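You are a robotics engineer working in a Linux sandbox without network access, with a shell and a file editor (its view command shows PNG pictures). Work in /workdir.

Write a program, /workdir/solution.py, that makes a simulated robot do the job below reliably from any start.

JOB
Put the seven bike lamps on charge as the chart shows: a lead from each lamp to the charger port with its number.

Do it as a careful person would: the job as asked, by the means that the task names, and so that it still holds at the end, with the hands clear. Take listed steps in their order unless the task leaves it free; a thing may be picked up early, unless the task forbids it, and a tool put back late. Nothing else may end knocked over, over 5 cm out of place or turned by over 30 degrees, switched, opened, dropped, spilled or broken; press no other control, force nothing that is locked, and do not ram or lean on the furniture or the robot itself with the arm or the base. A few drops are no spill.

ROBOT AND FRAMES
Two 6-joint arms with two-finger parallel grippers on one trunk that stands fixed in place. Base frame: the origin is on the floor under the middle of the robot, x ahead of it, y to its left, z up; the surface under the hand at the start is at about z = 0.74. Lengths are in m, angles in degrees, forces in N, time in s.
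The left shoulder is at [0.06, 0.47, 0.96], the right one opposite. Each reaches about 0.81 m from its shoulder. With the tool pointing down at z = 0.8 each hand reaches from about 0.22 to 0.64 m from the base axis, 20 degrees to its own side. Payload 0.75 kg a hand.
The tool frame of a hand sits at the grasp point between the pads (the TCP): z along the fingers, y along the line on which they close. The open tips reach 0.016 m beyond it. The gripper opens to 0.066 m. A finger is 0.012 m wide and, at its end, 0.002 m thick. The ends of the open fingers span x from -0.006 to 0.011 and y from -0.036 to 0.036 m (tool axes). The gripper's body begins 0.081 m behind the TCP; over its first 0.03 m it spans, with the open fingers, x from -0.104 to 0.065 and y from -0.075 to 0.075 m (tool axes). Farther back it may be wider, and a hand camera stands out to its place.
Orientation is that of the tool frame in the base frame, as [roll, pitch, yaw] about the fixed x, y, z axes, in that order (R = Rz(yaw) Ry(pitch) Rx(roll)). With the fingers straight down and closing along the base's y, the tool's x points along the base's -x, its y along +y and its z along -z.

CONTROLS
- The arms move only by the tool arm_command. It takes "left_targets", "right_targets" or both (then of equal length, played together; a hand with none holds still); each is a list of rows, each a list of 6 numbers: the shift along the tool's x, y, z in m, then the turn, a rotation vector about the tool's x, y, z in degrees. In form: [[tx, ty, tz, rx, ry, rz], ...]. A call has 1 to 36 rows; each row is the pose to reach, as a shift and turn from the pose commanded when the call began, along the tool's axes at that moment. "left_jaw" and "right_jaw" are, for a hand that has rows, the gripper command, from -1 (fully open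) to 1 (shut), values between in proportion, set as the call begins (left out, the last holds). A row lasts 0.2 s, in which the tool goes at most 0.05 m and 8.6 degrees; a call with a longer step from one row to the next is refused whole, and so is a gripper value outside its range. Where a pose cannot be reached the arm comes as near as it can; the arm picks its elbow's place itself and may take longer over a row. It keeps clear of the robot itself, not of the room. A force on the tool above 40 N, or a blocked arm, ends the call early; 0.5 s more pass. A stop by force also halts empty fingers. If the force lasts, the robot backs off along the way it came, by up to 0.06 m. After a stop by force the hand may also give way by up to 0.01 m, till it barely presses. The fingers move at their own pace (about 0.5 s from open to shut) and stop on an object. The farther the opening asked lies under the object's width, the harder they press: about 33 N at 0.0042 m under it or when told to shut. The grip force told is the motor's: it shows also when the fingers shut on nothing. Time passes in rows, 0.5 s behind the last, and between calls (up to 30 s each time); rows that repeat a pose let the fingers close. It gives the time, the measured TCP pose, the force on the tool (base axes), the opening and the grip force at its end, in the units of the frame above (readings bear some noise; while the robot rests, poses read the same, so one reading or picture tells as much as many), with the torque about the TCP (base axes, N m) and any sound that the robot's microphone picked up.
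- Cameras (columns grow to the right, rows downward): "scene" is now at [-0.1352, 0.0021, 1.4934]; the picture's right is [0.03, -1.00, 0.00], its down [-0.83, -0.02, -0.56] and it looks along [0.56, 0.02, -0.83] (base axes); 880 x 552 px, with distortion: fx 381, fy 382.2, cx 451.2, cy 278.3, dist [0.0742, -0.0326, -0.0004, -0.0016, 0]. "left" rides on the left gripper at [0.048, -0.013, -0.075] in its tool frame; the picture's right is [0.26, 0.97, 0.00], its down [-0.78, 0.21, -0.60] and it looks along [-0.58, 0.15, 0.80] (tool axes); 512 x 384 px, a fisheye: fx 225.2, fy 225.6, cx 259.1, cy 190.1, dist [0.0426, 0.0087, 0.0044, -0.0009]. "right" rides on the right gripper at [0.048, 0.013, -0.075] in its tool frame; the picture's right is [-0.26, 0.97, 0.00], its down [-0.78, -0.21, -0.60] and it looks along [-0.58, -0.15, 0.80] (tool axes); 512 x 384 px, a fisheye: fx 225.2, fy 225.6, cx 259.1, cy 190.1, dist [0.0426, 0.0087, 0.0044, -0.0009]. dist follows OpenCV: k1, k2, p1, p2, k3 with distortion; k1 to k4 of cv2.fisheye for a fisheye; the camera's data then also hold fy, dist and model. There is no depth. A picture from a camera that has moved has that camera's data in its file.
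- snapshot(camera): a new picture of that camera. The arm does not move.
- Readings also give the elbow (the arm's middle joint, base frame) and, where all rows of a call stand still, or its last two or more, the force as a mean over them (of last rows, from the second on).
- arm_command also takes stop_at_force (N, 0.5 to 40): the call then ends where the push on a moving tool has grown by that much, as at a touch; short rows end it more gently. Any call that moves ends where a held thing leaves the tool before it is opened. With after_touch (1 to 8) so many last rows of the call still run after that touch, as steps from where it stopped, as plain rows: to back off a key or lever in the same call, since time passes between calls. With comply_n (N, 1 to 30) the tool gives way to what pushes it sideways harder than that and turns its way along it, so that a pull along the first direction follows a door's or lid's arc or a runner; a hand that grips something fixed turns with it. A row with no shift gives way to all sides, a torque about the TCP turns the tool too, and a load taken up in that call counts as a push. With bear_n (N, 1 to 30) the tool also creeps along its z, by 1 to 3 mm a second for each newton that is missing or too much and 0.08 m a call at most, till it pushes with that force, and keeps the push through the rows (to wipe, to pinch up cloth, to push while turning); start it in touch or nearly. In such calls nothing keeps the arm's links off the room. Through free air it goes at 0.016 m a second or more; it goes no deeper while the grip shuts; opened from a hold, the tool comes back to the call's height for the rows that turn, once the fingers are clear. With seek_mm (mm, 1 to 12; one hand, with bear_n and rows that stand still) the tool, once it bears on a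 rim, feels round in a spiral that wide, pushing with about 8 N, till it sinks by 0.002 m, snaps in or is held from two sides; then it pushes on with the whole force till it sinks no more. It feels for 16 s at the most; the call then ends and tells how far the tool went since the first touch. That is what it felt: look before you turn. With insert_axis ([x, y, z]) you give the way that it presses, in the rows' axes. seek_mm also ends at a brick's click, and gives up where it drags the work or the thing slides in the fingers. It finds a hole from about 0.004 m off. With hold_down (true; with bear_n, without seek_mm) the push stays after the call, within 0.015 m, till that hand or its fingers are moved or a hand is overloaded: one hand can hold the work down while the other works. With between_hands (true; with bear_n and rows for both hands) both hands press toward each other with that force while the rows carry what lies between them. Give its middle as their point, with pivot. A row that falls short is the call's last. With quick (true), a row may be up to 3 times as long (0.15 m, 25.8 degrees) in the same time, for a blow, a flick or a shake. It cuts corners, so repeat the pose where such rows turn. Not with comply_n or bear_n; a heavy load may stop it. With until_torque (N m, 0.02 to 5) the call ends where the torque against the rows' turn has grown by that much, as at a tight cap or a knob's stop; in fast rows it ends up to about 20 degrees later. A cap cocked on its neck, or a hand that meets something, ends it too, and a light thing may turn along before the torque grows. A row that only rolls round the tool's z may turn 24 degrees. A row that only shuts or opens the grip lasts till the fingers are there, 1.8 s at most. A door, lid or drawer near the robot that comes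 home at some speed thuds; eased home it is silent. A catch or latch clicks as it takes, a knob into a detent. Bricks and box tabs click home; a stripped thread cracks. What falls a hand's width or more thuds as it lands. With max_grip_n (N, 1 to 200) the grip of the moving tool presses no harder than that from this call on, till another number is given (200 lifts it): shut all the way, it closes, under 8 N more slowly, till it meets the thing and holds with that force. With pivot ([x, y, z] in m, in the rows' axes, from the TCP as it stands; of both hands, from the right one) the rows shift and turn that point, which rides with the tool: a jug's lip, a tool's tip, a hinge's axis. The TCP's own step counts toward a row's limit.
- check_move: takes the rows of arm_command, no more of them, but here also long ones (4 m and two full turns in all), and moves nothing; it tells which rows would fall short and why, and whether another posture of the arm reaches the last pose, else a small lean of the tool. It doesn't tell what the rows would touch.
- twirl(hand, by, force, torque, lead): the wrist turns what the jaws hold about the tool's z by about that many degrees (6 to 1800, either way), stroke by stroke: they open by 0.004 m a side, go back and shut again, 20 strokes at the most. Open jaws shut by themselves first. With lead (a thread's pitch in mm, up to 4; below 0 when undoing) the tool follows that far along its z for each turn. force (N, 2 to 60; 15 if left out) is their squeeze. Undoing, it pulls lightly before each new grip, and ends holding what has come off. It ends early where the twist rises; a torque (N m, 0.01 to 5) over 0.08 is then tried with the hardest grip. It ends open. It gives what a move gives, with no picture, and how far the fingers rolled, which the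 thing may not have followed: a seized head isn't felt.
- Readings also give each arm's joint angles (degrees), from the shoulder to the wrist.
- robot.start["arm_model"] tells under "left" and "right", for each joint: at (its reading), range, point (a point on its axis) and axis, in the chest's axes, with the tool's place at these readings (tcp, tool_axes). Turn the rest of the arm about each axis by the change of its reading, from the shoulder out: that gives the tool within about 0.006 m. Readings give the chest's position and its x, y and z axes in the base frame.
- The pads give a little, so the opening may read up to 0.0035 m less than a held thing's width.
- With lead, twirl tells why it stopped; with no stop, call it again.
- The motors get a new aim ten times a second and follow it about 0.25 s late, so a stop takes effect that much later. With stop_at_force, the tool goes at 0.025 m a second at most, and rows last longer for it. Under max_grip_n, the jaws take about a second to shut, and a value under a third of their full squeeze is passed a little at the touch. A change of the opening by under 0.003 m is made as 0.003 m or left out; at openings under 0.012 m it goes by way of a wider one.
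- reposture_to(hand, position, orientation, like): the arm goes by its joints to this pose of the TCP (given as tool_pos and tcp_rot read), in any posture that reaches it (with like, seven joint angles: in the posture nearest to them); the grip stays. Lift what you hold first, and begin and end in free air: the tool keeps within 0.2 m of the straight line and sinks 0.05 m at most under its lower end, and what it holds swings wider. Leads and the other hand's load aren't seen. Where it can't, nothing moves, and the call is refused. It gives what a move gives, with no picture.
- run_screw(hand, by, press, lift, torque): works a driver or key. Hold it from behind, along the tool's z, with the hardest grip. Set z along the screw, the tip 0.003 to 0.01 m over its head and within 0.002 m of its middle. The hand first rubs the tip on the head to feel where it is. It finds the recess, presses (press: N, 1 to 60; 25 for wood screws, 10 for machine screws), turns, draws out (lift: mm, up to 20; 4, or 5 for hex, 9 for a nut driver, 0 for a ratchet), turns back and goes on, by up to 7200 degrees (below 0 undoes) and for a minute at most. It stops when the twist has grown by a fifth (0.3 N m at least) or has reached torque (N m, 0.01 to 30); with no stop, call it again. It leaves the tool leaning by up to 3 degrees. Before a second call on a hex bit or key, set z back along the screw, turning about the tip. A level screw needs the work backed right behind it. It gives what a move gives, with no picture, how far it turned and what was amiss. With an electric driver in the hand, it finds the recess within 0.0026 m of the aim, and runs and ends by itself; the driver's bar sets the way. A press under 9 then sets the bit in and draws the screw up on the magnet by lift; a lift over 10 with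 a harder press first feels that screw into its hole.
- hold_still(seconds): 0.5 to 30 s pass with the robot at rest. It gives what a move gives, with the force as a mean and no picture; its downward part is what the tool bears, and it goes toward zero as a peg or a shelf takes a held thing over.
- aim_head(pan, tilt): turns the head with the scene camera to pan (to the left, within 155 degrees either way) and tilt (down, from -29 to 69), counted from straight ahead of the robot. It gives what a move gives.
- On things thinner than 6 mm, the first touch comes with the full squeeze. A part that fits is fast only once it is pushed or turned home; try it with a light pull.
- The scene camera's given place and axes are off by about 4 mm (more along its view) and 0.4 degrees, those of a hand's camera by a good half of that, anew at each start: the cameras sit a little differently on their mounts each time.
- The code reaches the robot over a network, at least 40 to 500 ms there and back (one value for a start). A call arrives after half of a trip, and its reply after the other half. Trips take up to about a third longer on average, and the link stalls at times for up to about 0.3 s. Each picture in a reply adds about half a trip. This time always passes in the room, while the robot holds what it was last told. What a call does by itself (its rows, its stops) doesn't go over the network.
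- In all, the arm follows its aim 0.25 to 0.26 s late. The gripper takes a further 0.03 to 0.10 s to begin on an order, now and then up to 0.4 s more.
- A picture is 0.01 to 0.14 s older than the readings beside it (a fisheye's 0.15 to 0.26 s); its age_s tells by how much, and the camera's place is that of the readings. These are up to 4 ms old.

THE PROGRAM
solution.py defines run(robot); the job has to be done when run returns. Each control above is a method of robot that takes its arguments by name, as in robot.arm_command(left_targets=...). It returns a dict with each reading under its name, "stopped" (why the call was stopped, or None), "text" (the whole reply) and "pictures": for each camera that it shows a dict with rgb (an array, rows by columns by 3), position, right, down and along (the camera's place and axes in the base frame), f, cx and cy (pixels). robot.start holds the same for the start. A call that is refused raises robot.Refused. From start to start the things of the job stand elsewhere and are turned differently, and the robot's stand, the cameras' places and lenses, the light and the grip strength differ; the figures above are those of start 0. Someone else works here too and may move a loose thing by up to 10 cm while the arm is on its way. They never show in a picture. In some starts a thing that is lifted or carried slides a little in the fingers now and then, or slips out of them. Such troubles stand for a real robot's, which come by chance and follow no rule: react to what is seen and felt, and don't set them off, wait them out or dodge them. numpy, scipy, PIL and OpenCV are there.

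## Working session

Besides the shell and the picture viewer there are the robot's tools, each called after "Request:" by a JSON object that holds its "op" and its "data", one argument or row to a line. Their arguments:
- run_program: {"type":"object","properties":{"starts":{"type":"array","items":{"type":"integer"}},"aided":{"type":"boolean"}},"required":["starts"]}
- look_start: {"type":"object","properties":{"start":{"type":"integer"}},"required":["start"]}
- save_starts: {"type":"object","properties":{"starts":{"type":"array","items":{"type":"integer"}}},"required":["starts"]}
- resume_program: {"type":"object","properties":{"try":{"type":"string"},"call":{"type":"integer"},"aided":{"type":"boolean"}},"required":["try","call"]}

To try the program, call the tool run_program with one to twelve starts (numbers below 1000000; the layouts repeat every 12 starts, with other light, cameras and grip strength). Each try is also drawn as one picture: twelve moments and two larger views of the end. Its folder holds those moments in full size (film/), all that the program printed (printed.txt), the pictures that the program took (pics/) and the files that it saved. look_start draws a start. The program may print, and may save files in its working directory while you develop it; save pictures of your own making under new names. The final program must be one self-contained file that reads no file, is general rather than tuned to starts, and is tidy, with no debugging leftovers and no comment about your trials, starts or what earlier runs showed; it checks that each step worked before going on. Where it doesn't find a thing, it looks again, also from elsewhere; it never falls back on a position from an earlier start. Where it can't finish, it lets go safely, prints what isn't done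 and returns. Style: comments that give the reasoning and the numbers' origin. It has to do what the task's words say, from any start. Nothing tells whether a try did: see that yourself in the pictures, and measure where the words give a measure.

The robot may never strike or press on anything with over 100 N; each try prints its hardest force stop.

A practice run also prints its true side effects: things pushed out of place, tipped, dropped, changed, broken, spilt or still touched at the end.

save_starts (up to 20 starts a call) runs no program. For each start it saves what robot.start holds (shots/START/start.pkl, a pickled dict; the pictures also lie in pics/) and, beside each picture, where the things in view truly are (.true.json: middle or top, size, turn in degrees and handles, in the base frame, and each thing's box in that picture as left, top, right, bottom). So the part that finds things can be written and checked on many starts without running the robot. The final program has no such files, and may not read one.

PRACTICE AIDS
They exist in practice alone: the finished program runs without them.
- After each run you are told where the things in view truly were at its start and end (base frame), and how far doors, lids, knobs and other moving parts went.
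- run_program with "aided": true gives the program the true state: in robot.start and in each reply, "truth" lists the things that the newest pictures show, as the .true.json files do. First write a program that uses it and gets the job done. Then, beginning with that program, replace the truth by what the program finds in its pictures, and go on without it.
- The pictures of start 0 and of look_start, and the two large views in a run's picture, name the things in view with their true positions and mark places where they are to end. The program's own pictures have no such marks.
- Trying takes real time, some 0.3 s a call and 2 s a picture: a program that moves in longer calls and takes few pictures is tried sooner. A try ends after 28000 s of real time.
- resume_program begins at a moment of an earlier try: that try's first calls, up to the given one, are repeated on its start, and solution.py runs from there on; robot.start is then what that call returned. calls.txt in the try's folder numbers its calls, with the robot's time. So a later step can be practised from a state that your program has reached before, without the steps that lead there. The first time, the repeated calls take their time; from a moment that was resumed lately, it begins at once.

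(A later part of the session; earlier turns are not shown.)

View /tmp/a.png

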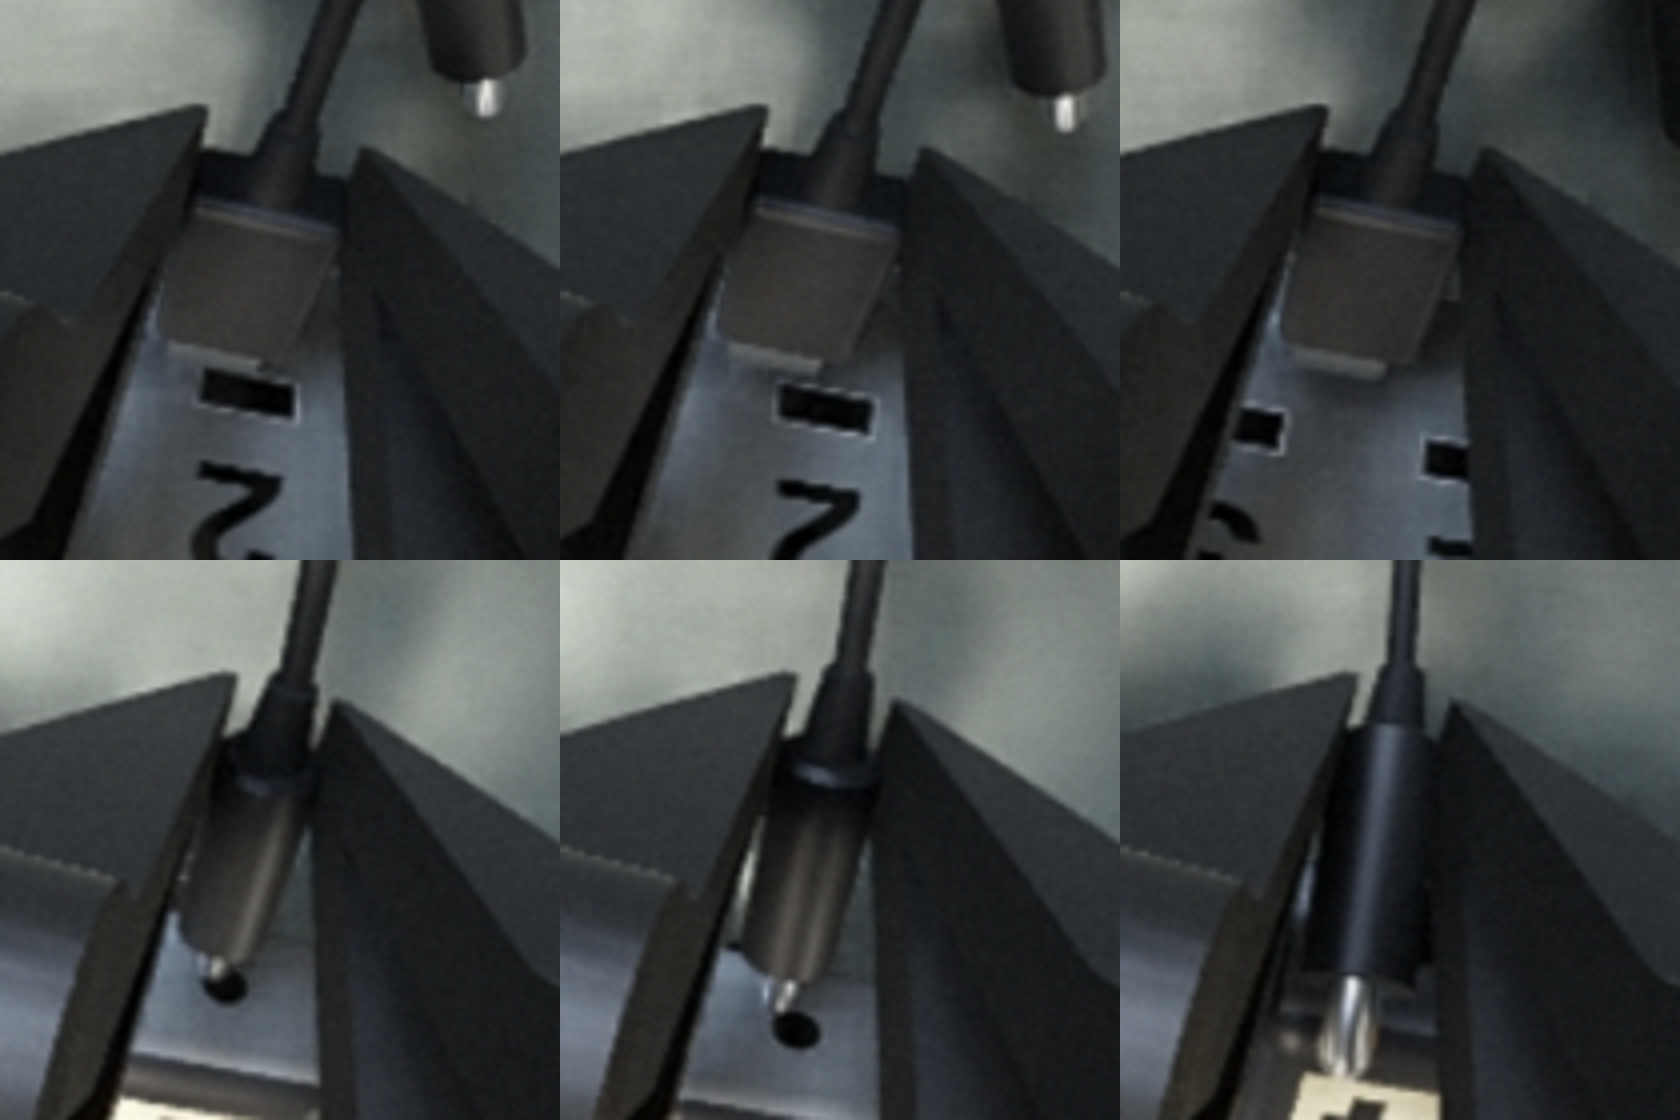

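```bash
cd /workdir; ls -la
```

```text
total 96
drwxr-xr-x  7 agent agent  4096 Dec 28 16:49 .
drwxr-xr-x 22 root  root   4096 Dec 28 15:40 ..
drwxr-xr-x  2 agent agent  4096 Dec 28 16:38 __pycache__
-rw-r--r--  1 agent agent  3216 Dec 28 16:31 ba.py
-rw-r--r--  1 agent agent   899 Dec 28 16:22 blob.py
-rw-r--r--  1 agent agent 13160 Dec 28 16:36 core.py
-rw-r--r--  1 agent agent  1467 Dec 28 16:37 dev.py
-rw-r--r--  1 agent agent  3533 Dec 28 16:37 exp.py
-rw-r--r--  1 agent agent  2678 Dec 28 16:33 fitarm.py
-rw-r--r--  1 agent agent  4347 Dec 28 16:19 lib.py
-rw-r--r--  1 agent agent   751 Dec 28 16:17 mont.py
drwxr-xr-x  2 agent agent  4096 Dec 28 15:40 pics
drwxr-xr-x 12 agent agent  4096 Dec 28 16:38 runs
drwxr-xr-x 14 agent agent  4096 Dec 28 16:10 shots
-rw-r--r--  1 agent agent  1587 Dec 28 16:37 solution.py
drwxr-xr-x  3 agent agent  4096 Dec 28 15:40 start0
-rw-r--r--  1 agent agent   979 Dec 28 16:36 t1.py
-rw-r--r--  1 agent agent  1244 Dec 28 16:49 t2.py
-rw-r--r--  1 agent agent   667 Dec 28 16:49 t3.py
```

```bash
cd /workdir; cat core.py
```

```text
import copy
import numpy as np
import cv2
from scipy.optimize import least_squares
from scipy.spatial.transform import Rotation

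MM = 1e-3
TABLE = 0.74

# ---------------------------------------------------------------- geometry
def turn(axis, degrees):
    c, s = np.cos(np.radians(degrees)), np.sin(np.radians(degrees))
    return np.array({'x': [[1, 0, 0], [0, c, -s], [0, s, c]],
                     'y': [[c, 0, s], [0, 1, 0], [-s, 0, c]],
                     'z': [[c, -s, 0], [s, c, 0], [0, 0, 1]]}[axis])

def from_rotvec(degrees):
    return cv2.Rodrigues(np.radians(np.asarray(degrees, float)))[0]

def to_rotvec(R):
    return Rotation.from_matrix(R).as_rotvec(degrees=True)

def attitude(heading, lean):
    return turn('z', heading) @ turn('y', -lean) @ np.diag([-1.0, 1.0, -1.0])

def heading_vector(heading):
    return turn('z', heading)[:, 0]

def wrap(degrees):
    return (degrees + 180.0) % 360.0 - 180.0

UP = np.array([0.0, 0.0, 1.0])
SHOULDER = {'left': np.array([0.06, 0.47, 0.96]), 'right': np.array([0.06, -0.47, 0.96])}
UPPER_ARM, CRANK, FOREARM, WRIST = 0.306, 11.31, 0.300, 0.200

def forward(side, q):
    base = turn('z', q[0])
    elbow = SHOULDER[side] + base @ turn('y', q[1] + CRANK)[:, 2] * UPPER_ARM
    fore = base @ turn('y', q[1] + q[2])
    R = fore @ turn('z', q[3]) @ turn('y', q[4]) @ turn('z', q[5])
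    return elbow + fore[:, 2] * FOREARM + R[:, 2] * WRIST, R

def inverse(side, p, R):
    w = p - R[:, 2] * WRIST - SHOULDER[side]
    azimuth = np.degrees(np.arctan2(w[1], w[0]))
    e = np.arccos(np.clip((w @ w - UPPER_ARM ** 2 - FOREARM ** 2) / (2 * UPPER_ARM * FOREARM), -1, 1))
    s = np.arctan2(np.hypot(w[0], w[1]), w[2]) - np.arctan2(FOREARM * np.sin(e), UPPER_ARM + FOREARM * np.cos(e))
    e, s = np.degrees(e), np.degrees(s)
    M = (turn('z', azimuth) @ turn('y', s + e)).T @ R
    wrist = np.degrees([np.arctan2(M[1, 2], M[0, 2]), np.arccos(np.clip(M[2, 2], -1, 1)), np.arctan2(M[2, 1], -M[2, 0])])
    return np.r_[azimuth, s - CRANK, e + CRANK, wrist]

class Camera:
    def __init__(self, picture):
        self.rgb = picture['rgb']
        self.grey = self.rgb.astype(np.float32).mean(2)
        self.p = np.array(picture['position'], float)
        u, _, vt = np.linalg.svd(np.array([picture['right'], picture['down'], picture['along']], float).T)
        self.R = u @ vt
        self.f = np.array([picture['f'], picture['fy']])
        self.c = np.array([picture['cx'], picture['cy']])
        self.k = np.array(picture['dist'], float)
        self.fisheye = picture['model'] == 'fisheye'

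    def placed(self, p, R):
        other = copy.copy(self)
        other.p, other.R = p, R
        return other

    def _lens(self, X):
        k = self.k
        if self.fisheye:
            r = np.hypot(X[..., 0], X[..., 1]) + 1e-12
            t = np.arctan2(r, X[..., 2])
            t2 = t * t
            gain = t * (1 + t2 * (k[0] + t2 * (k[1] + t2 * (k[2] + t2 * k[3])))) / r
            return X[..., :2] * gain[..., None] * self.f + self.c
        x, y = X[..., 0] / X[..., 2], X[..., 1] / X[..., 2]
        r2 = np.minimum(x * x + y * y, 2.2)
        gain = 1 + r2 * (k[0] + r2 * (k[1] + r2 * k[4]))
        return np.stack([x * gain + 2 * k[2] * x * y + k[3] * (r2 + 2 * x * x),
                         y * gain + k[2] * (r2 + 2 * y * y) + 2 * k[3] * x * y], -1) * self.f + self.c

    def project(self, P):
        return self._lens((np.asarray(P, float) - self.p) @ self.R)

    def rays(self, uv):
        uv = np.asarray(uv, float)
        m, k = (uv - self.c) / self.f, self.k
        if self.fisheye:
            d = np.linalg.norm(m, axis=-1) + 1e-12
            t = d
            for _ in range(10):
                t2 = t * t
                t = d / (1 + t2 * (k[0] + t2 * (k[1] + t2 * (k[2] + t2 * k[3]))))
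            v = np.concatenate([m * (np.sin(t) / d)[..., None], np.cos(t)[..., None]], -1)
        else:
            v = np.concatenate([m, np.ones_like(m[..., :1])], -1)
            for _ in range(10):
                v[..., :2] += (uv - self._lens(v)) / self.f
        return v @ self.R.T

    def on_plane(self, uv, point, normal):
        v = self.rays(uv)
        return self.p + v * (((point - self.p) @ normal) / (v @ normal))[..., None]

    def sample(self, P, image=None, outside=0):
        uv = self.project(P).astype(np.float32)
        return cv2.remap(self.grey if image is None else image, uv[..., 0], uv[..., 1], cv2.INTER_LINEAR, borderValue=outside)

# ---------------------------------------------------------------- station
PORT_Z, LAMP_Z = 27 * MM, 49 * MM
PORTS = np.array([[0, (3 - k) * 32 * MM, PORT_Z] for k in range(7)])
LAMPS = np.array([[0, y * MM, LAMP_Z] for y in (360, 300, 240, 180, -180, -240, -300)])
DIGITS = PORTS + np.array([[0, y, z] for y, z in ((.2, 18.7), (.5, 19), (-.5, 19.3), (-.5, 19.2), (.2, 19.6), (.4, 19.1), (-.2, 21.1))]) * MM
MARKS = np.vstack([PORTS, LAMPS, DIGITS])
MARK_SIZE = np.array([[13, 5.5]] * 7 + [[5.5, 5.5]] * 4 + [[9.5, 4]] * 3 + [[10, 14]] * 7) * MM

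class Station:
    def __init__(self, x, y, heading):
        self.origin, self.heading = np.array([x, y, TABLE]), heading
        self.R = turn('z', heading)
        self.inward = self.R[:, 0]

    def world(self, local):
        return self.origin + np.asarray(local, float) @ self.R.T

    def local(self, world):
        return (np.asarray(world, float) - self.origin) @ self.R

def dark_marks(camera, station, margin, step=0.5 * MM):
    Y, Z = np.meshgrid(np.arange(-0.33 - margin, 0.39 + margin, step), np.arange(0.012 - margin, 0.066 + margin, step))
    face = camera.sample(station.world(np.stack([np.zeros_like(Y), Y, Z], -1)))
    size = int(10 * MM / step) | 1
    ground = cv2.morphologyEx(face, cv2.MORPH_CLOSE, np.ones((size, size), np.uint8))
    shade = face / np.maximum(ground, 1)
    count, labels, stats, _ = cv2.connectedComponentsWithStats(((shade < 0.62) & (ground > 35)).astype(np.uint8))
    found = []
    for i in range(1, count):
        x, y, w, h, area = stats[i]
        if not (2 * MM < w * step < 19 * MM and 1.5 * MM < h * step < 21 * MM):
            continue
        box = np.s_[max(y - 5, 0):y + h + 5, max(x - 5, 0):x + w + 5]
        blob = (labels[box] == i).astype(np.uint8)
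        rim = cv2.dilate(blob, np.ones((5, 5), np.uint8))
        ring = cv2.dilate(rim, np.ones((3, 3), np.uint8)) > rim
        if np.percentile(face[box][ring], 8) < 0.62 * np.median(ground[box][blob > 0]):
            continue
        weight = rim * np.clip(0.85 - shade[box], 0, 0.5)
        centre = [0, (weight * Y[box]).sum() / weight.sum(), (weight * Z[box]).sum() / weight.sum()]
        found.append(np.r_[camera.project(station.world(centre)), w * step, h * step])
    return np.array(found).reshape(-1, 4)

def find_station(camera):
    X, Y = np.meshgrid(np.arange(0.36, 0.74, 2 * MM), np.arange(-0.55, 0.60, 2 * MM), indexing='ij')
    ground = cv2.morphologyEx(camera.grey, cv2.MORPH_CLOSE, np.ones((5, 5), np.uint8))
    shade = 1 - camera.grey / np.maximum(ground, 40)
    best = (-1e9,)
    for heading in np.arange(-15, 15.1, 1.0):
        probes = np.vstack([MARKS[:14], MARKS[:14] + [0, 10 * MM, 0], MARKS[:14] - [0, 10 * MM, 0], PORTS - [0, 0, 10 * MM]])
        probes[14:21, 1] += 6 * MM; probes[28:35, 1] -= 6 * MM
        weights = np.r_[np.ones(14), -0.5 * np.ones(28), -np.ones(7)]
        if heading == -15:
            layers = {z: camera.sample(np.stack([X, Y, np.full_like(X, TABLE + z)], -1), shade) for z in set(probes[:, 2])}
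        score = np.zeros_like(X)
        for point, weight in zip(probes @ turn('z', heading).T, weights):
            shift = np.float32([[1, 0, -point[1] / (2 * MM)], [0, 1, -point[0] / (2 * MM)]])
            score += weight * cv2.warpAffine(layers[point[2]], shift, X.shape[::-1])
        i = np.unravel_index(score.argmax(), score.shape)
        best = max(best, (score[i], X[i], Y[i], heading))
    smooth = cv2.GaussianBlur(shade, (0, 0), 0.6)
    fit = least_squares(lambda s: 1 - camera.sample(Station(*s).world(MARKS[None, :14]), smooth)[0].astype(float), best[1:],
                        diff_step=None, x_scale=[MM, MM, 0.2], jac=lambda s: np.stack([(
                            camera.sample(Station(*(s - d)).world(MARKS[None, :14]), smooth)[0] - camera.sample(Station(*(s + d)).world(MARKS[None, :14]), smooth)[0]) / (2 * d.sum()) for d in np.diag([MM, MM, 0.2])], 1).astype(float))
    return Station(*fit.x), best[0]

# ---------------------------------------------------------------- arm calibration
class ArmModel:
    SPREAD = np.r_[[1.5, 1.2, 1.5, 3, 2, 3], [2.5] * 3, [0.3] * 3, [5, 5, 1]]
    PLAY = np.array([0.12, 0.1, 0.15, 0.25, 0.25, 0.25])

    def __init__(self, side, start):
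        self.side = side
        p, R = read_pose(start, side)
        camera = Camera(start['pictures'][side])
        self.mount_p, self.mount_R = R.T @ (camera.p - p), R.T @ camera.R
        self.x = np.zeros(21)
        self.P = np.diag(np.r_[self.SPREAD, self.PLAY] ** 2)

    def joints_of(self, camera):
        R = camera.R @ self.mount_R.T
        return inverse(self.side, camera.p - R @ self.mount_p, R)

    def tool(self, q, x=None):
        x = self.x if x is None else x
        p, R = forward(self.side, q + x[:6] + x[15:])
        return p + x[12:15] * MM, R

    def mount(self, x=None):
        x = self.x if x is None else x
        return self.mount_p + x[6:9] * MM, from_rotvec(x[9:12]) @ self.mount_R

    def camera(self, camera, q, x=None):
        (p, R), (mp, mR) = self.tool(q, x), self.mount(x)
        return camera.placed(p + R @ mp, R @ mR)

    def reading_for(self, p, R):
        return forward(self.side, inverse(self.side, p - self.x[12:15] * MM, R) - self.x[:6] - self.x[15:])

    def moved(self, keep):
        self.x[15:] *= keep
        self.P[15:] *= keep
        self.P[:, 15:] *= keep
        self.P[15:, 15:] += np.diag(self.PLAY ** 2) * (1 - keep ** 2)

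    def linearise(self, predict, x):
        base = predict(x)
        return base, np.stack([(predict(x + d) - base) / 0.01 for d in np.eye(21) * 0.01], -1)

    def update(self, predict, seen, noise):
        x, weight = self.x.copy(), np.ones(len(seen))
        for i in range(5):
            base, J = self.linearise(predict, x)
            if i > 1:
                weight = 1 / (1 + (np.linalg.norm(seen - base, axis=1) / (2.5 * noise)) ** 2)
            H = J.reshape(-1, 21)
            K = np.linalg.solve(H @ self.P @ H.T + np.diag(np.repeat(noise ** 2 / weight, 2)), H @ self.P).T
            x = self.x + K @ ((seen - base).ravel() + H @ (x - self.x))
        return x, self.P - K @ H @ self.P, np.linalg.norm(seen - predict(x), axis=1)

    def register(self, raw, q, station, skip=(), least=1):
        use = np.array([i for i in range(len(MARKS)) if i not in skip])
        points = station.world(MARKS[use])
        base, J = self.linearise(lambda x: self.camera(raw, q, x).project(points), self.x)
        rough = np.sqrt(np.einsum('nai,ij,naj->n', J, self.P, J)).min() > 6
        found = dark_marks(self.camera(raw, q), station, 0.04 if rough else 0.006)
        if len(found) < least:
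            return []
        fits = (np.abs(found[None, :, 2:] - MARK_SIZE[use, None]) < MARK_SIZE[use, None] * (0.4 if rough else 0.2) + 1.6 * MM).all(2)
        best = (0, [])
        spread = np.einsum('nai,ij,mbj->namb', J, self.P, J)
        for i, j in zip(*np.nonzero(fits)):
            pairs, cost = self._grow(i, j, base, spread, found[:, :2], fits, 1.0 if rough else 0.35)
            best = max(best, (len(pairs) - cost / 14, pairs))
        if len(best[1]) < least:
            return []
        i, j = np.array(best[1]).T
        noise = np.where(use[i] >= 14, 0.4, 0.2)
        x, P, miss = self.update(lambda x: self.camera(raw, q, x).project(points[i]), found[j, :2], noise)
        good = miss < 4 * noise
        if good.sum() < max(least, 0.6 * len(i)):
            return []
        self.x, self.P = x, (P + P.T) / 2
        return list(use[i[good]])

    @staticmethod
    def _grow(i, j, base, spread, seen, fits, noise):
        n = len(base)
        at, C, fits = base.copy(), spread.reshape(2 * n, 2 * n).copy(), fits.copy()
        pairs, cost = [], 0.0
        while True:
            S = C.reshape(n, 2, n, 2)[np.arange(n), :, np.arange(n)] + noise ** 2 * np.eye(2)
            gap = seen[None] - at[:, None]
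            d2 = np.einsum('nma,nab,nmb->nm', gap, np.linalg.inv(S), gap)
            if pairs:
                rank = np.where(fits & (d2 < 12), d2 + np.log(np.linalg.det(S))[:, None], np.inf)
                i, j = np.unravel_index(rank.argmin(), rank.shape)
                if np.isinf(rank[i, j]):
                    return pairs, cost
            elif d2[i, j] > 20:
                return [], 0.0
            K = C[:, 2 * i:2 * i + 2] @ np.linalg.inv(S[i])
            at, C = at + (K @ gap[i, j]).reshape(n, 2), C - K @ C[2 * i:2 * i + 2]
            fits[i], fits[:, j] = False, False
            pairs.append((i, j))
            cost += d2[i, j]

def read_pose(reply, side):
    return np.array(reply[side + '_tool_pos'], float), Rotation.from_euler('xyz', reply[side + '_tcp_rot'], degrees=True).as_matrix()
```

```bash
cd /workdir; cat exp.py; echo ------; cat dev.py; echo ------; cat t2.py; echo -----; cat solution.py; echo ----; cat mont.py
```

```text
from core import *
np.set_printoptions(precision=1,suppress=True,linewidth=190)
class H:
    def __init__(s,robot,side,station):
        s.robot,s.side,s.st=robot,side,station; s.m=ArmModel(side,robot.start); s.cmd=read_pose(robot.start,side); s.last=robot.start; s.skip=set()
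    def q(s): return inverse(s.side,*read_pose(s.last,s.side))
    def pose(s): return s.m.tool(s.q())
    def rows(s,path,step=0.04,hold=0):
        p0,R0=s.cmd; rows=[]; pa,Ra=p0,R0
        for p,R in path:
            rv=to_rotvec(Ra.T@R); n=int(max(1,np.ceil(np.linalg.norm(p-pa)/step),np.ceil(np.linalg.norm(rv)/8)))
            for i in range(1,n+1): rows.append([float(v) for v in np.r_[R0.T@(pa+(p-pa)*i/n-p0),to_rotvec(R0.T@Ra@from_rotvec(rv*i/n))]])
            pa,Ra=p,R
        s.cmd=path[-1]
        return rows+[rows[-1]]*hold
    def raw(s,path,step=0.04,hold=0,gap=None,**k):
        if gap is not None: k[s.side+'_jaw']=float(1-gap/0.033)
        q=s.q(); s.last=s.robot.arm_command(**{s.side+'_targets':s.rows(path,step,hold)},**k)
        s.m.moved(np.exp(-np.abs(s.q()-q).max()/25)*0.9)
        if s.last['stopped']: print('STOP',s.last['stopped'])
        return s.last
    def go(s,*path,**k): return s.raw([s.m.reading_for(np.array(p,float),R) for p,R in path],**k)
    def look(s,least=1):
        r=s.robot.snapshot(camera=s.side); s.truth=r.get('truth'); c=Camera(r['pictures'][s.side]); q=s.m.joints_of(c)
        s.marks=s.m.register(c,q,s.st,s.skip,least); s.cam=s.m.camera(c,q); s.at=s.m.tool(q); return s.cam
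    def f(s): return np.array(s.last[s.side+'_wrist_force'])
def calibrate(h,gaps=(0,0,0,0)):
    sg=1 if h.side=='left' else -1; st=h.st; n=0
    for (x,y,z,hd,ln),g in zip(((-.06,.13,.09,-10,42),(-.07,.22,.07,-35,25),(-.08,.06,.06,0,32),(-.10,.26,.12,10,20)),gaps):
        h.go((st.world([x,sg*y,z]),attitude(sg*hd,ln)),gap=g,hold=1); h.look(least=9 if not n else 3); n+=len(h.marks); print('cal',h.robot.n,len(h.marks),h.m.x[:15])
def plug_near(h,p,name):
    T=[t for t in h.truth if t['name']==name]; t=min(T,key=lambda t:np.linalg.norm(np.array(t['centre'])[:2]-p[:2])); return np.array(t['centre']),t['yaw']+90,t
PAD=np.array([0,0,0.011])
def grasp(h,c,hd,name,lean,width):
    R=attitude(hd,lean); d=heading_vector(hd); g=np.r_[c[:2],TABLE+0.0055]-d*0.003-R@PAD
    h.go((g+UP*0.07-d*0.03,R),(g+UP*0.025-d*0.005,R),gap=width+0.016,hold=1); h.look()
    e=h.at[0]-(g+UP*0.025-d*0.005); print('hover',h.robot.n,e*1000,h.marks)
    h.go((g-UP*0.005,R),step=0.012,hold=1); h.look(); print('down',h.robot.n,(h.at[0]-g)*1000,h.f(),h.marks)
    h.raw([h.cmd],gap=0,hold=3); h.look(); c2,hd2,t=plug_near(h,c,name); print('shut',h.robot.n,(h.at[0]-g)*1000,h.last[h.side+'_finger_gap'],h.last[h.side+'_grip_force'],t,h.marks)
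    c2[2]=TABLE+t['size'][1]/2
    p,Rt=h.at; tip=Rt.T@(c2+heading_vector(hd2)*t['size'][2]/2-p); ax=Rt.T@heading_vector(hd2); print('tip',tip*1000,ax*100); tip[1]=0
    h.go((g+UP*0.05,R),hold=1); h.look(); print('lift',h.robot.n,plug_near(h,c,name)[2])
    return tip,np.degrees(np.arctan2(ax[2],-ax[0]))
def standoff(h,tip,lean,sock,dist=0.012,n=3):
    R=attitude(h.st.heading,lean); T=h.st.world(sock); d=h.st.inward; corr=np.zeros(3)
    for i in range(n):
        goal=T-d*dist-R@tip
        path=[(goal+corr-d*0.02+UP*0.012,R),(goal+corr,R)]
        if i==0: path.insert(0,(goal-d*0.04+UP*0.03,R))
        h.go(*path,hold=1,step=0.025); h.look(); e=h.at[0]+h.at[1]@tip-(T-d*dist); print('standoff',h.robot.n,e*1000,to_rotvec(h.at[1]@R.T),h.marks); corr=corr-e
    return goal+corr,R
------
"""Development only: records every call and reply, and can replay an earlier record up to a call."""
import pickle, time
class Stop(BaseException): pass
def load(path):
    out=[]
    with open(path+'/rec.pkl','rb') as f:
        while True:
            try: out.append(pickle.load(f))
            except Exception: return out
class Refused(Exception): pass
class Recorder:
    def __init__(s,robot,replay=None,upto=10**9,save=True):
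        s.robot=robot; s.old=load(replay) if replay else None; s.upto=upto if replay else 0; s.n=0; s.k=0
        s.Refused=robot.Refused if robot else Refused
        s.start=s.old[0][2] if replay else robot.start
        s.f=open('rec.pkl','wb') if save else None; s.put(('start',{},s.start,0))
    def put(s,e):
        if s.f: pickle.dump(e,s.f); s.f.flush()
    def __getattr__(s,name):
        def call(**k):
            if s.n<s.upto:
                s.k+=1
                if s.k>=len(s.old): raise Stop()
                e=s.old[s.k]
                if e[0]!=name: print('REPLAY MISMATCH',s.k,name,e[0]); raise Stop()
                s.put(e); s.n+=1
                if isinstance(e[2],str): raise s.Refused(e[2])
                return e[2]
            if s.robot is None: raise Stop()
            t=time.time(); s.n+=1
            try: r=getattr(s.robot,name)(**k)
            except s.Refused as x:
                s.put((name,k,str(x),0)); raise
            s.put((name,k,r,time.time()-t)); return r
        return call
------
from exp import *; import dev; from mont import mont
def replay(d,side='left'):
    R=dev.load(d); st,_=find_station(Camera(R[0][2]['pictures']['scene'])); m=ArmModel(side,R[0][2]); out={}; n=0; pq=None
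    for i,e in enumerate(R):
        if e[0]=='snapshot' and side in e[2]['pictures']:
            c=Camera(e[2]['pictures'][side]); q=m.joints_of(c)
            if pq is not None: m.moved(np.exp(-np.abs(pq-q).max()/25)*0.9)
            pq=q; k=m.register(c,q,st,(),9 if not n else 1); n+=len(k); out[i]=(m.camera(c,q),m.tool(q),k,e[2].get('truth'))
    return st,m,out,R
if __name__=='__main__':
    st,m,out,R=replay('runs/006_start14'); ims=[]
    Z,Y=np.meshgrid(np.arange(0.075,-0.015,-0.0002),np.arange(0.21,0.03,-0.0002),indexing='ij')
    for i in (3,7):
        c=out[i][0]; im=c.sample(st.world(np.stack([0*Y,Y,Z],-1)),c.rgb)
        for z in range(-10,80,10): cv2.line(im,(0,(75-z)*5),(20,(75-z)*5),(255,0,0)); cv2.putText(im,str(z),(22,(75-z)*5),0,0.4,(255,0,0))
        ims.append(im)
    X,Y=np.meshgrid(np.arange(0.50,0.41,-0.0002),np.arange(0.19,0.01,-0.0002),indexing='ij')
    for i in (7,11):
        c=out[i][0]; ims.append(c.sample(np.stack([X,Y,0*X+0.745],-1),c.rgb)); print(c.p)
    mont(ims,cols=2); print(st.origin)
-----
import sys; sys.path.insert(0,'/workdir')
from exp import *; import dev
def run(robot):
    robot=dev.Recorder(robot)
    st,_=find_station(Camera(robot.start['pictures']['scene']))
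    L,Rr=H(robot,'left',st),H(robot,'right',st)
    Rr.go(([0.33,-0.35,0.95],attitude(0,0)))
    calibrate(L,(0,0.02,0.04,0.066))
    T=robot.start['truth']
    wide=[t for t in T if t['name']=='wide flat plug'][1]; rnd=[t for t in T if t['name']=='round plug'][1]
    tip,ln=grasp(L,np.array(wide['centre']),wide['yaw']+90,'wide flat plug',18,0.018); print(ln)
    goal,R=standoff(L,tip,ln,PORTS[1]); d=st.inward
    for k in range(6):
        L.go((goal+d*(0.008+0.005*k),R),hold=1); L.look(); print('push',robot.n,st.local(L.at[0]+L.at[1]@tip)*1000-PORTS[1]*1000,L.f(),L.last['text'].count('sound'),[l for l in L.last['text'].split('\n') if 'sound' in l or 'click' in l],plug_near(L,st.world(PORTS[1]),'wide flat plug')[2]['centre'])
    L.raw([L.cmd],gap=0.028,hold=2); L.look()
    L.go((goal+UP*0.03,R),(goal+UP*0.08,R)); L.look(); L.skip={1}
    c,hd,t=plug_near(L,np.array(rnd['centre']),'round plug'); print(t)
    tip,ln=grasp(L,c,hd,'round plug',8,0.012); print(ln)
    goal,R=standoff(L,tip,ln,LAMPS[2])
    for k in range(6):
        L.go((goal+d*(0.008+0.005*k),R),hold=1); L.look(); print('push',robot.n,st.local(L.at[0]+L.at[1]@tip)*1000-LAMPS[2]*1000,L.f(),[l for l in L.last['text'].split('\n') if 'sound' in l or 'click' in l],plug_near(L,st.world(LAMPS[2]),'round plug')[2]['centre'])
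    L.raw([L.cmd],gap=0.028,hold=2); L.look()
    L.go((goal+UP*0.03,R),(goal+UP*0.08,R)); L.look()
----
import sys
from PIL import Image, ImageDraw
def mont(files,out='/tmp/a.png',cols=2,scale=1.0,crop=None):
    ims=[]
    for f in files:
        im=Image.open(f).convert('RGB') if isinstance(f,str) else Image.fromarray(f)
        if crop: im=im.crop(crop)
        im=im.resize((int(im.width*scale),int(im.height*scale)),Image.BICUBIC)
        if isinstance(f,str): ImageDraw.Draw(im).text((3,3),f.split('/')[-1],fill=(255,255,0))
        ims.append(im)
    w=max(i.width for i in ims);h=max(i.height for i in ims)
    W=Image.new('RGB',(w*cols,h*((len(ims)+cols-1)//cols)))
    for k,i in enumerate(ims): W.paste(i,((k%cols)*w,(k//cols)*h))
    W.save(out)
if __name__=='__main__':
    mont(sys.argv[3:],cols=int(sys.argv[1]),scale=float(sys.argv[2]))
```

View /workdir/start0/pics/000_scene.png

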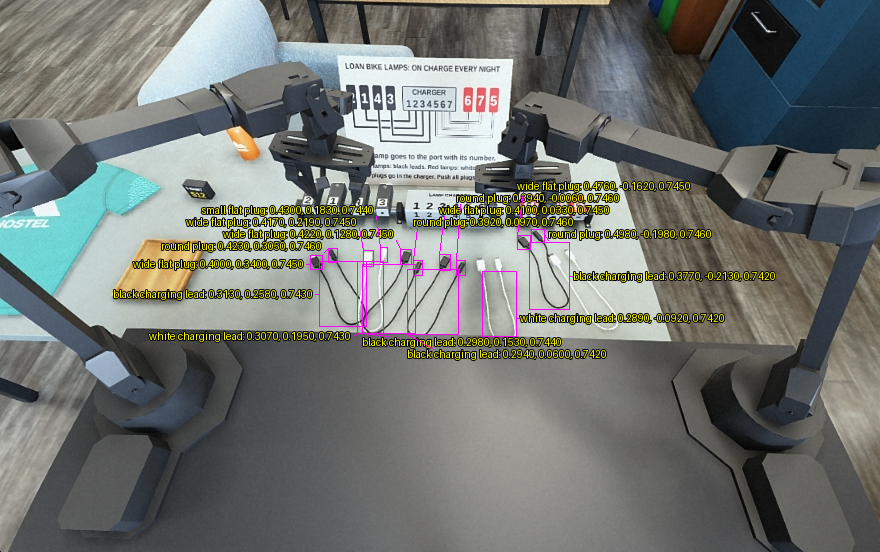

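```bash
cd /workdir; cat runs/006_start14/printed.txt; ls runs/006_start14 runs/006_start14/pics | head -80; cat runs/006_start14/calls.txt | cut -c1-200 | head -80
```

```text
cal 3 18 [ 1.2  0.9 -0.4 -0.5  0.1  1.3 -0.8 -0.3  0.9 -0.   0.1  0.   4.5 -1.8 -0. ]
cal 5 0 [ 1.2  0.9 -0.4 -0.5  0.1  1.3 -0.8 -0.3  0.9 -0.   0.1  0.   4.5 -1.8 -0. ]
cal 7 7 [ 1.2  0.9 -0.6 -1.5  0.2  2.3 -0.6 -0.2  1.   0.   0.   0.   4.8 -1.4 -0.1]
cal 9 9 [ 1.2  0.5 -0.3 -2.   0.3  2.7 -0.9 -0.5  2.1  0.1  0.   0.   5.2 -1.8 -0.2]
hover 11 [-1.6  1.8  3.5] [np.int64(0), np.int64(14)]
down 13 [-0.4  0.1 -1.2] [-3.1  2.5  1.3] [np.int64(14), np.int64(0), np.int64(7)]
shut 15 [ 0.6 -0.8 -1.2] 0.0168 33.5 {'name': 'wide flat plug', 'centre': [0.452, 0.128, 0.745], 'size': [0.018, 0.01, 0.045], 'yaw': -95.0, 'tilt': 90, 'foot_top_z': [0.74, 0.75]} [np.int64(19), np.int64(5), np.int64(6), np.int64(7)]
tip [-24.8  -0.5  18.4] [-95.   -1.7  31.1]
lift 17 {'name': 'wide flat plug', 'centre': [0.448, 0.133, 0.786], 'size': [0.018, 0.01, 0.045], 'yaw': -95.0, 'tilt': 89, 'foot_top_z': [0.78, 0.791]}
18.14197796350726
standoff 19 [-1.  1.  3.] [-0.1 -0.1  0. ] [np.int64(6), np.int64(5), np.int64(19), np.int64(15), np.int64(7), np.int64(8), np.int64(1)]
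standoff 21 [ 0.  -1.5 -0.6] [-0.2 -0.1 -0.1] [np.int64(19), np.int64(6), np.int64(5), np.int64(7), np.int64(8), np.int64(15)]
standoff 23 [-0.6 -0.7  0.3] [-0.1 -0.1 -0.2] [np.int64(8), np.int64(7), np.int64(6), np.int64(5), np.int64(15), np.int64(19)]
push 25 [-7.3 -2.9 -0.8] [-6.8  5.7  1.2] 0 [] [0.497, 0.068, 0.766]
push 27 [-7.1 -5.5 -2.6] [-9.7  6.1  2.2] 0 [] [0.497, 0.066, 0.764]
push 29 [-7.  -9.  -4.6] [-13.1   7.5   2.7] 0 [] [0.497, 0.062, 0.762]
push 31 [ -6.9 -11.9  -6. ] [-14.    7.7   2.3] 0 [] [0.498, 0.06, 0.761]
push 33 [ -6.9 -15.5  -8. ] [-16.8   8.9   3. ] 0 [] [0.497, 0.056, 0.759]
push 35 [ -6.9 -17.4  -9. ] [-18.9   9.4   2.7] 0 [] [0.497, 0.054, 0.758]
{'name': 'round plug', 'centre': [0.462, 0.083, 0.746], 'size': [0.012, 0.011, 0.046], 'yaw': -61.0, 'tilt': 90, 'foot_top_z': [0.74, 0.752]}
hover 41 [-0.2  0.   3.6] [np.int64(18), np.int64(4), np.int64(0), np.int64(14)]
down 43 [-1.3 -1.6 -1.3] [-5.   3.7  3.1] [np.int64(0), np.int64(14)]
shut 45 [-0.2 -2.9 -1.2] 0.0106 32.7 {'name': 'round plug', 'centre': [0.462, 0.087, 0.746], 'size': [0.012, 0.011, 0.046], 'yaw': -60.0, 'tilt': 90, 'foot_top_z': [0.74, 0.752]} [np.int64(17), np.int64(3)]
tip [-29.4   6.4  13.9] [-99.    1.7  13.9]
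lift 47 {'name': 'round plug', 'centre': [0.458, 0.092, 0.783], 'size': [0.012, 0.011, 0.046], 'yaw': -61.0, 'tilt': 90, 'foot_top_z': [0.778, 0.789]}
7.972330743557538
standoff 49 [-1.1 -1.2  1.5] [-0.3 -0.2  0. ] [np.int64(9), np.int64(0), np.int64(14)]
standoff 51 [-0.9  0.4  1. ] [-0.2 -0.1 -0. ] [np.int64(9), np.int64(0), np.int64(14)]
standoff 53 [-1.5 -0.4 -0.6] [-0.2 -0.1 -0. ] [np.int64(0), np.int64(14), np.int64(9)]
push 55 [-4.3 -1.6  0.6] [-5.1  3.4  1.3] [] [0.497, 0.247, 0.79]
push 57 [-4.1 -2.5 -2.6] [-9.9  3.5  2.2] [] [0.497, 0.247, 0.787]
push 59 [-3.5 -3.3 -6.6] [-14.4   4.9   1. ] [] [0.498, 0.246, 0.785]
push 61 [ -2.6  -4.3 -10. ] [-16.8   5.6  -0.5] [] [0.498, 0.245, 0.783]
push 63 [ -1.   -6.2 -13.1] [-18.    4.2  -2.3] [] [0.499, 0.244, 0.781]
push 65 [12.8 -7.7 -5.1] [-11.7   3.5   0.6] [] [0.508, 0.241, 0.793]
runs/006_start14:
calls.txt
film
film.png
pics
printed.txt
rec.pkl
solution.py

runs/006_start14/pics:
000_left.json
000_left.png
000_right.json
000_right.png
000_scene.json
000_scene.png
004_left.json
004_left.png
006_left.json
006_left.png
008_left.json
008_left.png
011_left.json
011_left.png
013_left.json
013_left.png
015_left.json
015_left.png
018_left.json
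018_left.png
020_left.json
020_left.png
022_left.json
022_left.png
025_left.json
025_left.png
027_left.json
027_left.png
029_left.json
029_left.png
031_left.json
031_left.png
034_left.json
034_left.png
036_left.json
036_left.png
038_left.json
038_left.png
041_left.json
041_left.png
043_left.json
043_left.png
045_left.json
045_left.png
048_left.json
048_left.png
050_left.json
050_left.png
052_left.json
052_left.png
055_left.json
055_left.png
057_left.json
057_left.png
060_left.json
060_left.png
062_left.json
062_left.png
064_left.json
064_left.png
066_left.json
066_left.png
069_left.json
069_left.png
071_left.json
071_left.png
073_left.json
073_left.png
076_left.json
076_left.png
1 3.4 s arm_command
2 5.5 s arm_command
3 5.7 s snapshot
4 7.9 s arm_command
5 8.1 s snapshot
6 10.2 s arm_command
7 10.4 s snapshot
8 12.9 s arm_command
9 13.2 s snapshot
10 15.5 s arm_command
11 15.7 s snapshot
12 17.5 s arm_command
13 17.7 s snapshot
14 19.6 s arm_command
15 19.9 s snapshot
16 21.4 s arm_command
17 21.6 s snapshot
18 23.9 s arm_command
19 24.2 s snapshot
20 25.7 s arm_command
21 26.0 s snapshot
22 27.6 s arm_command
23 27.8 s snapshot
24 29.1 s arm_command
25 29.3 s snapshot
26 30.6 s arm_command
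27 30.8 s snapshot
28 32.1 s arm_command
29 32.4 s snapshot
30 33.7 s arm_command
31 33.9 s snapshot
32 35.2 s arm_command
33 35.4 s snapshot
34 36.7 s arm_command
35 37.0 s snapshot
36 38.9 s arm_command
37 39.1 s snapshot
38 40.8 s arm_command
39 41.1 s snapshot
40 43.4 s arm_command
41 43.6 s snapshot
42 45.3 s arm_command
43 45.5 s snapshot
44 47.4 s arm_command
45 47.6 s snapshot
46 49.1 s arm_command
47 49.4 s snapshot
48 52.5 s arm_command
49 52.7 s snapshot
50 54.2 s arm_command
51 54.5 s snapshot
52 56.0 s arm_command
53 56.2 s snapshot
54 57.5 s arm_command
55 57.8 s snapshot
56 59.1 s arm_command
57 59.3 s snapshot
58 60.7 s arm_command
59 60.9 s snapshot
60 62.2 s arm_command
61 62.4 s snapshot
62 63.7 s arm_command
63 64.0 s snapshot
64 65.3 s arm_command
65 65.5 s snapshot
66 67.2 s arm_command
67 67.4 s snapshot
68 69.1 s arm_command
69 69.3 s snapshot
```

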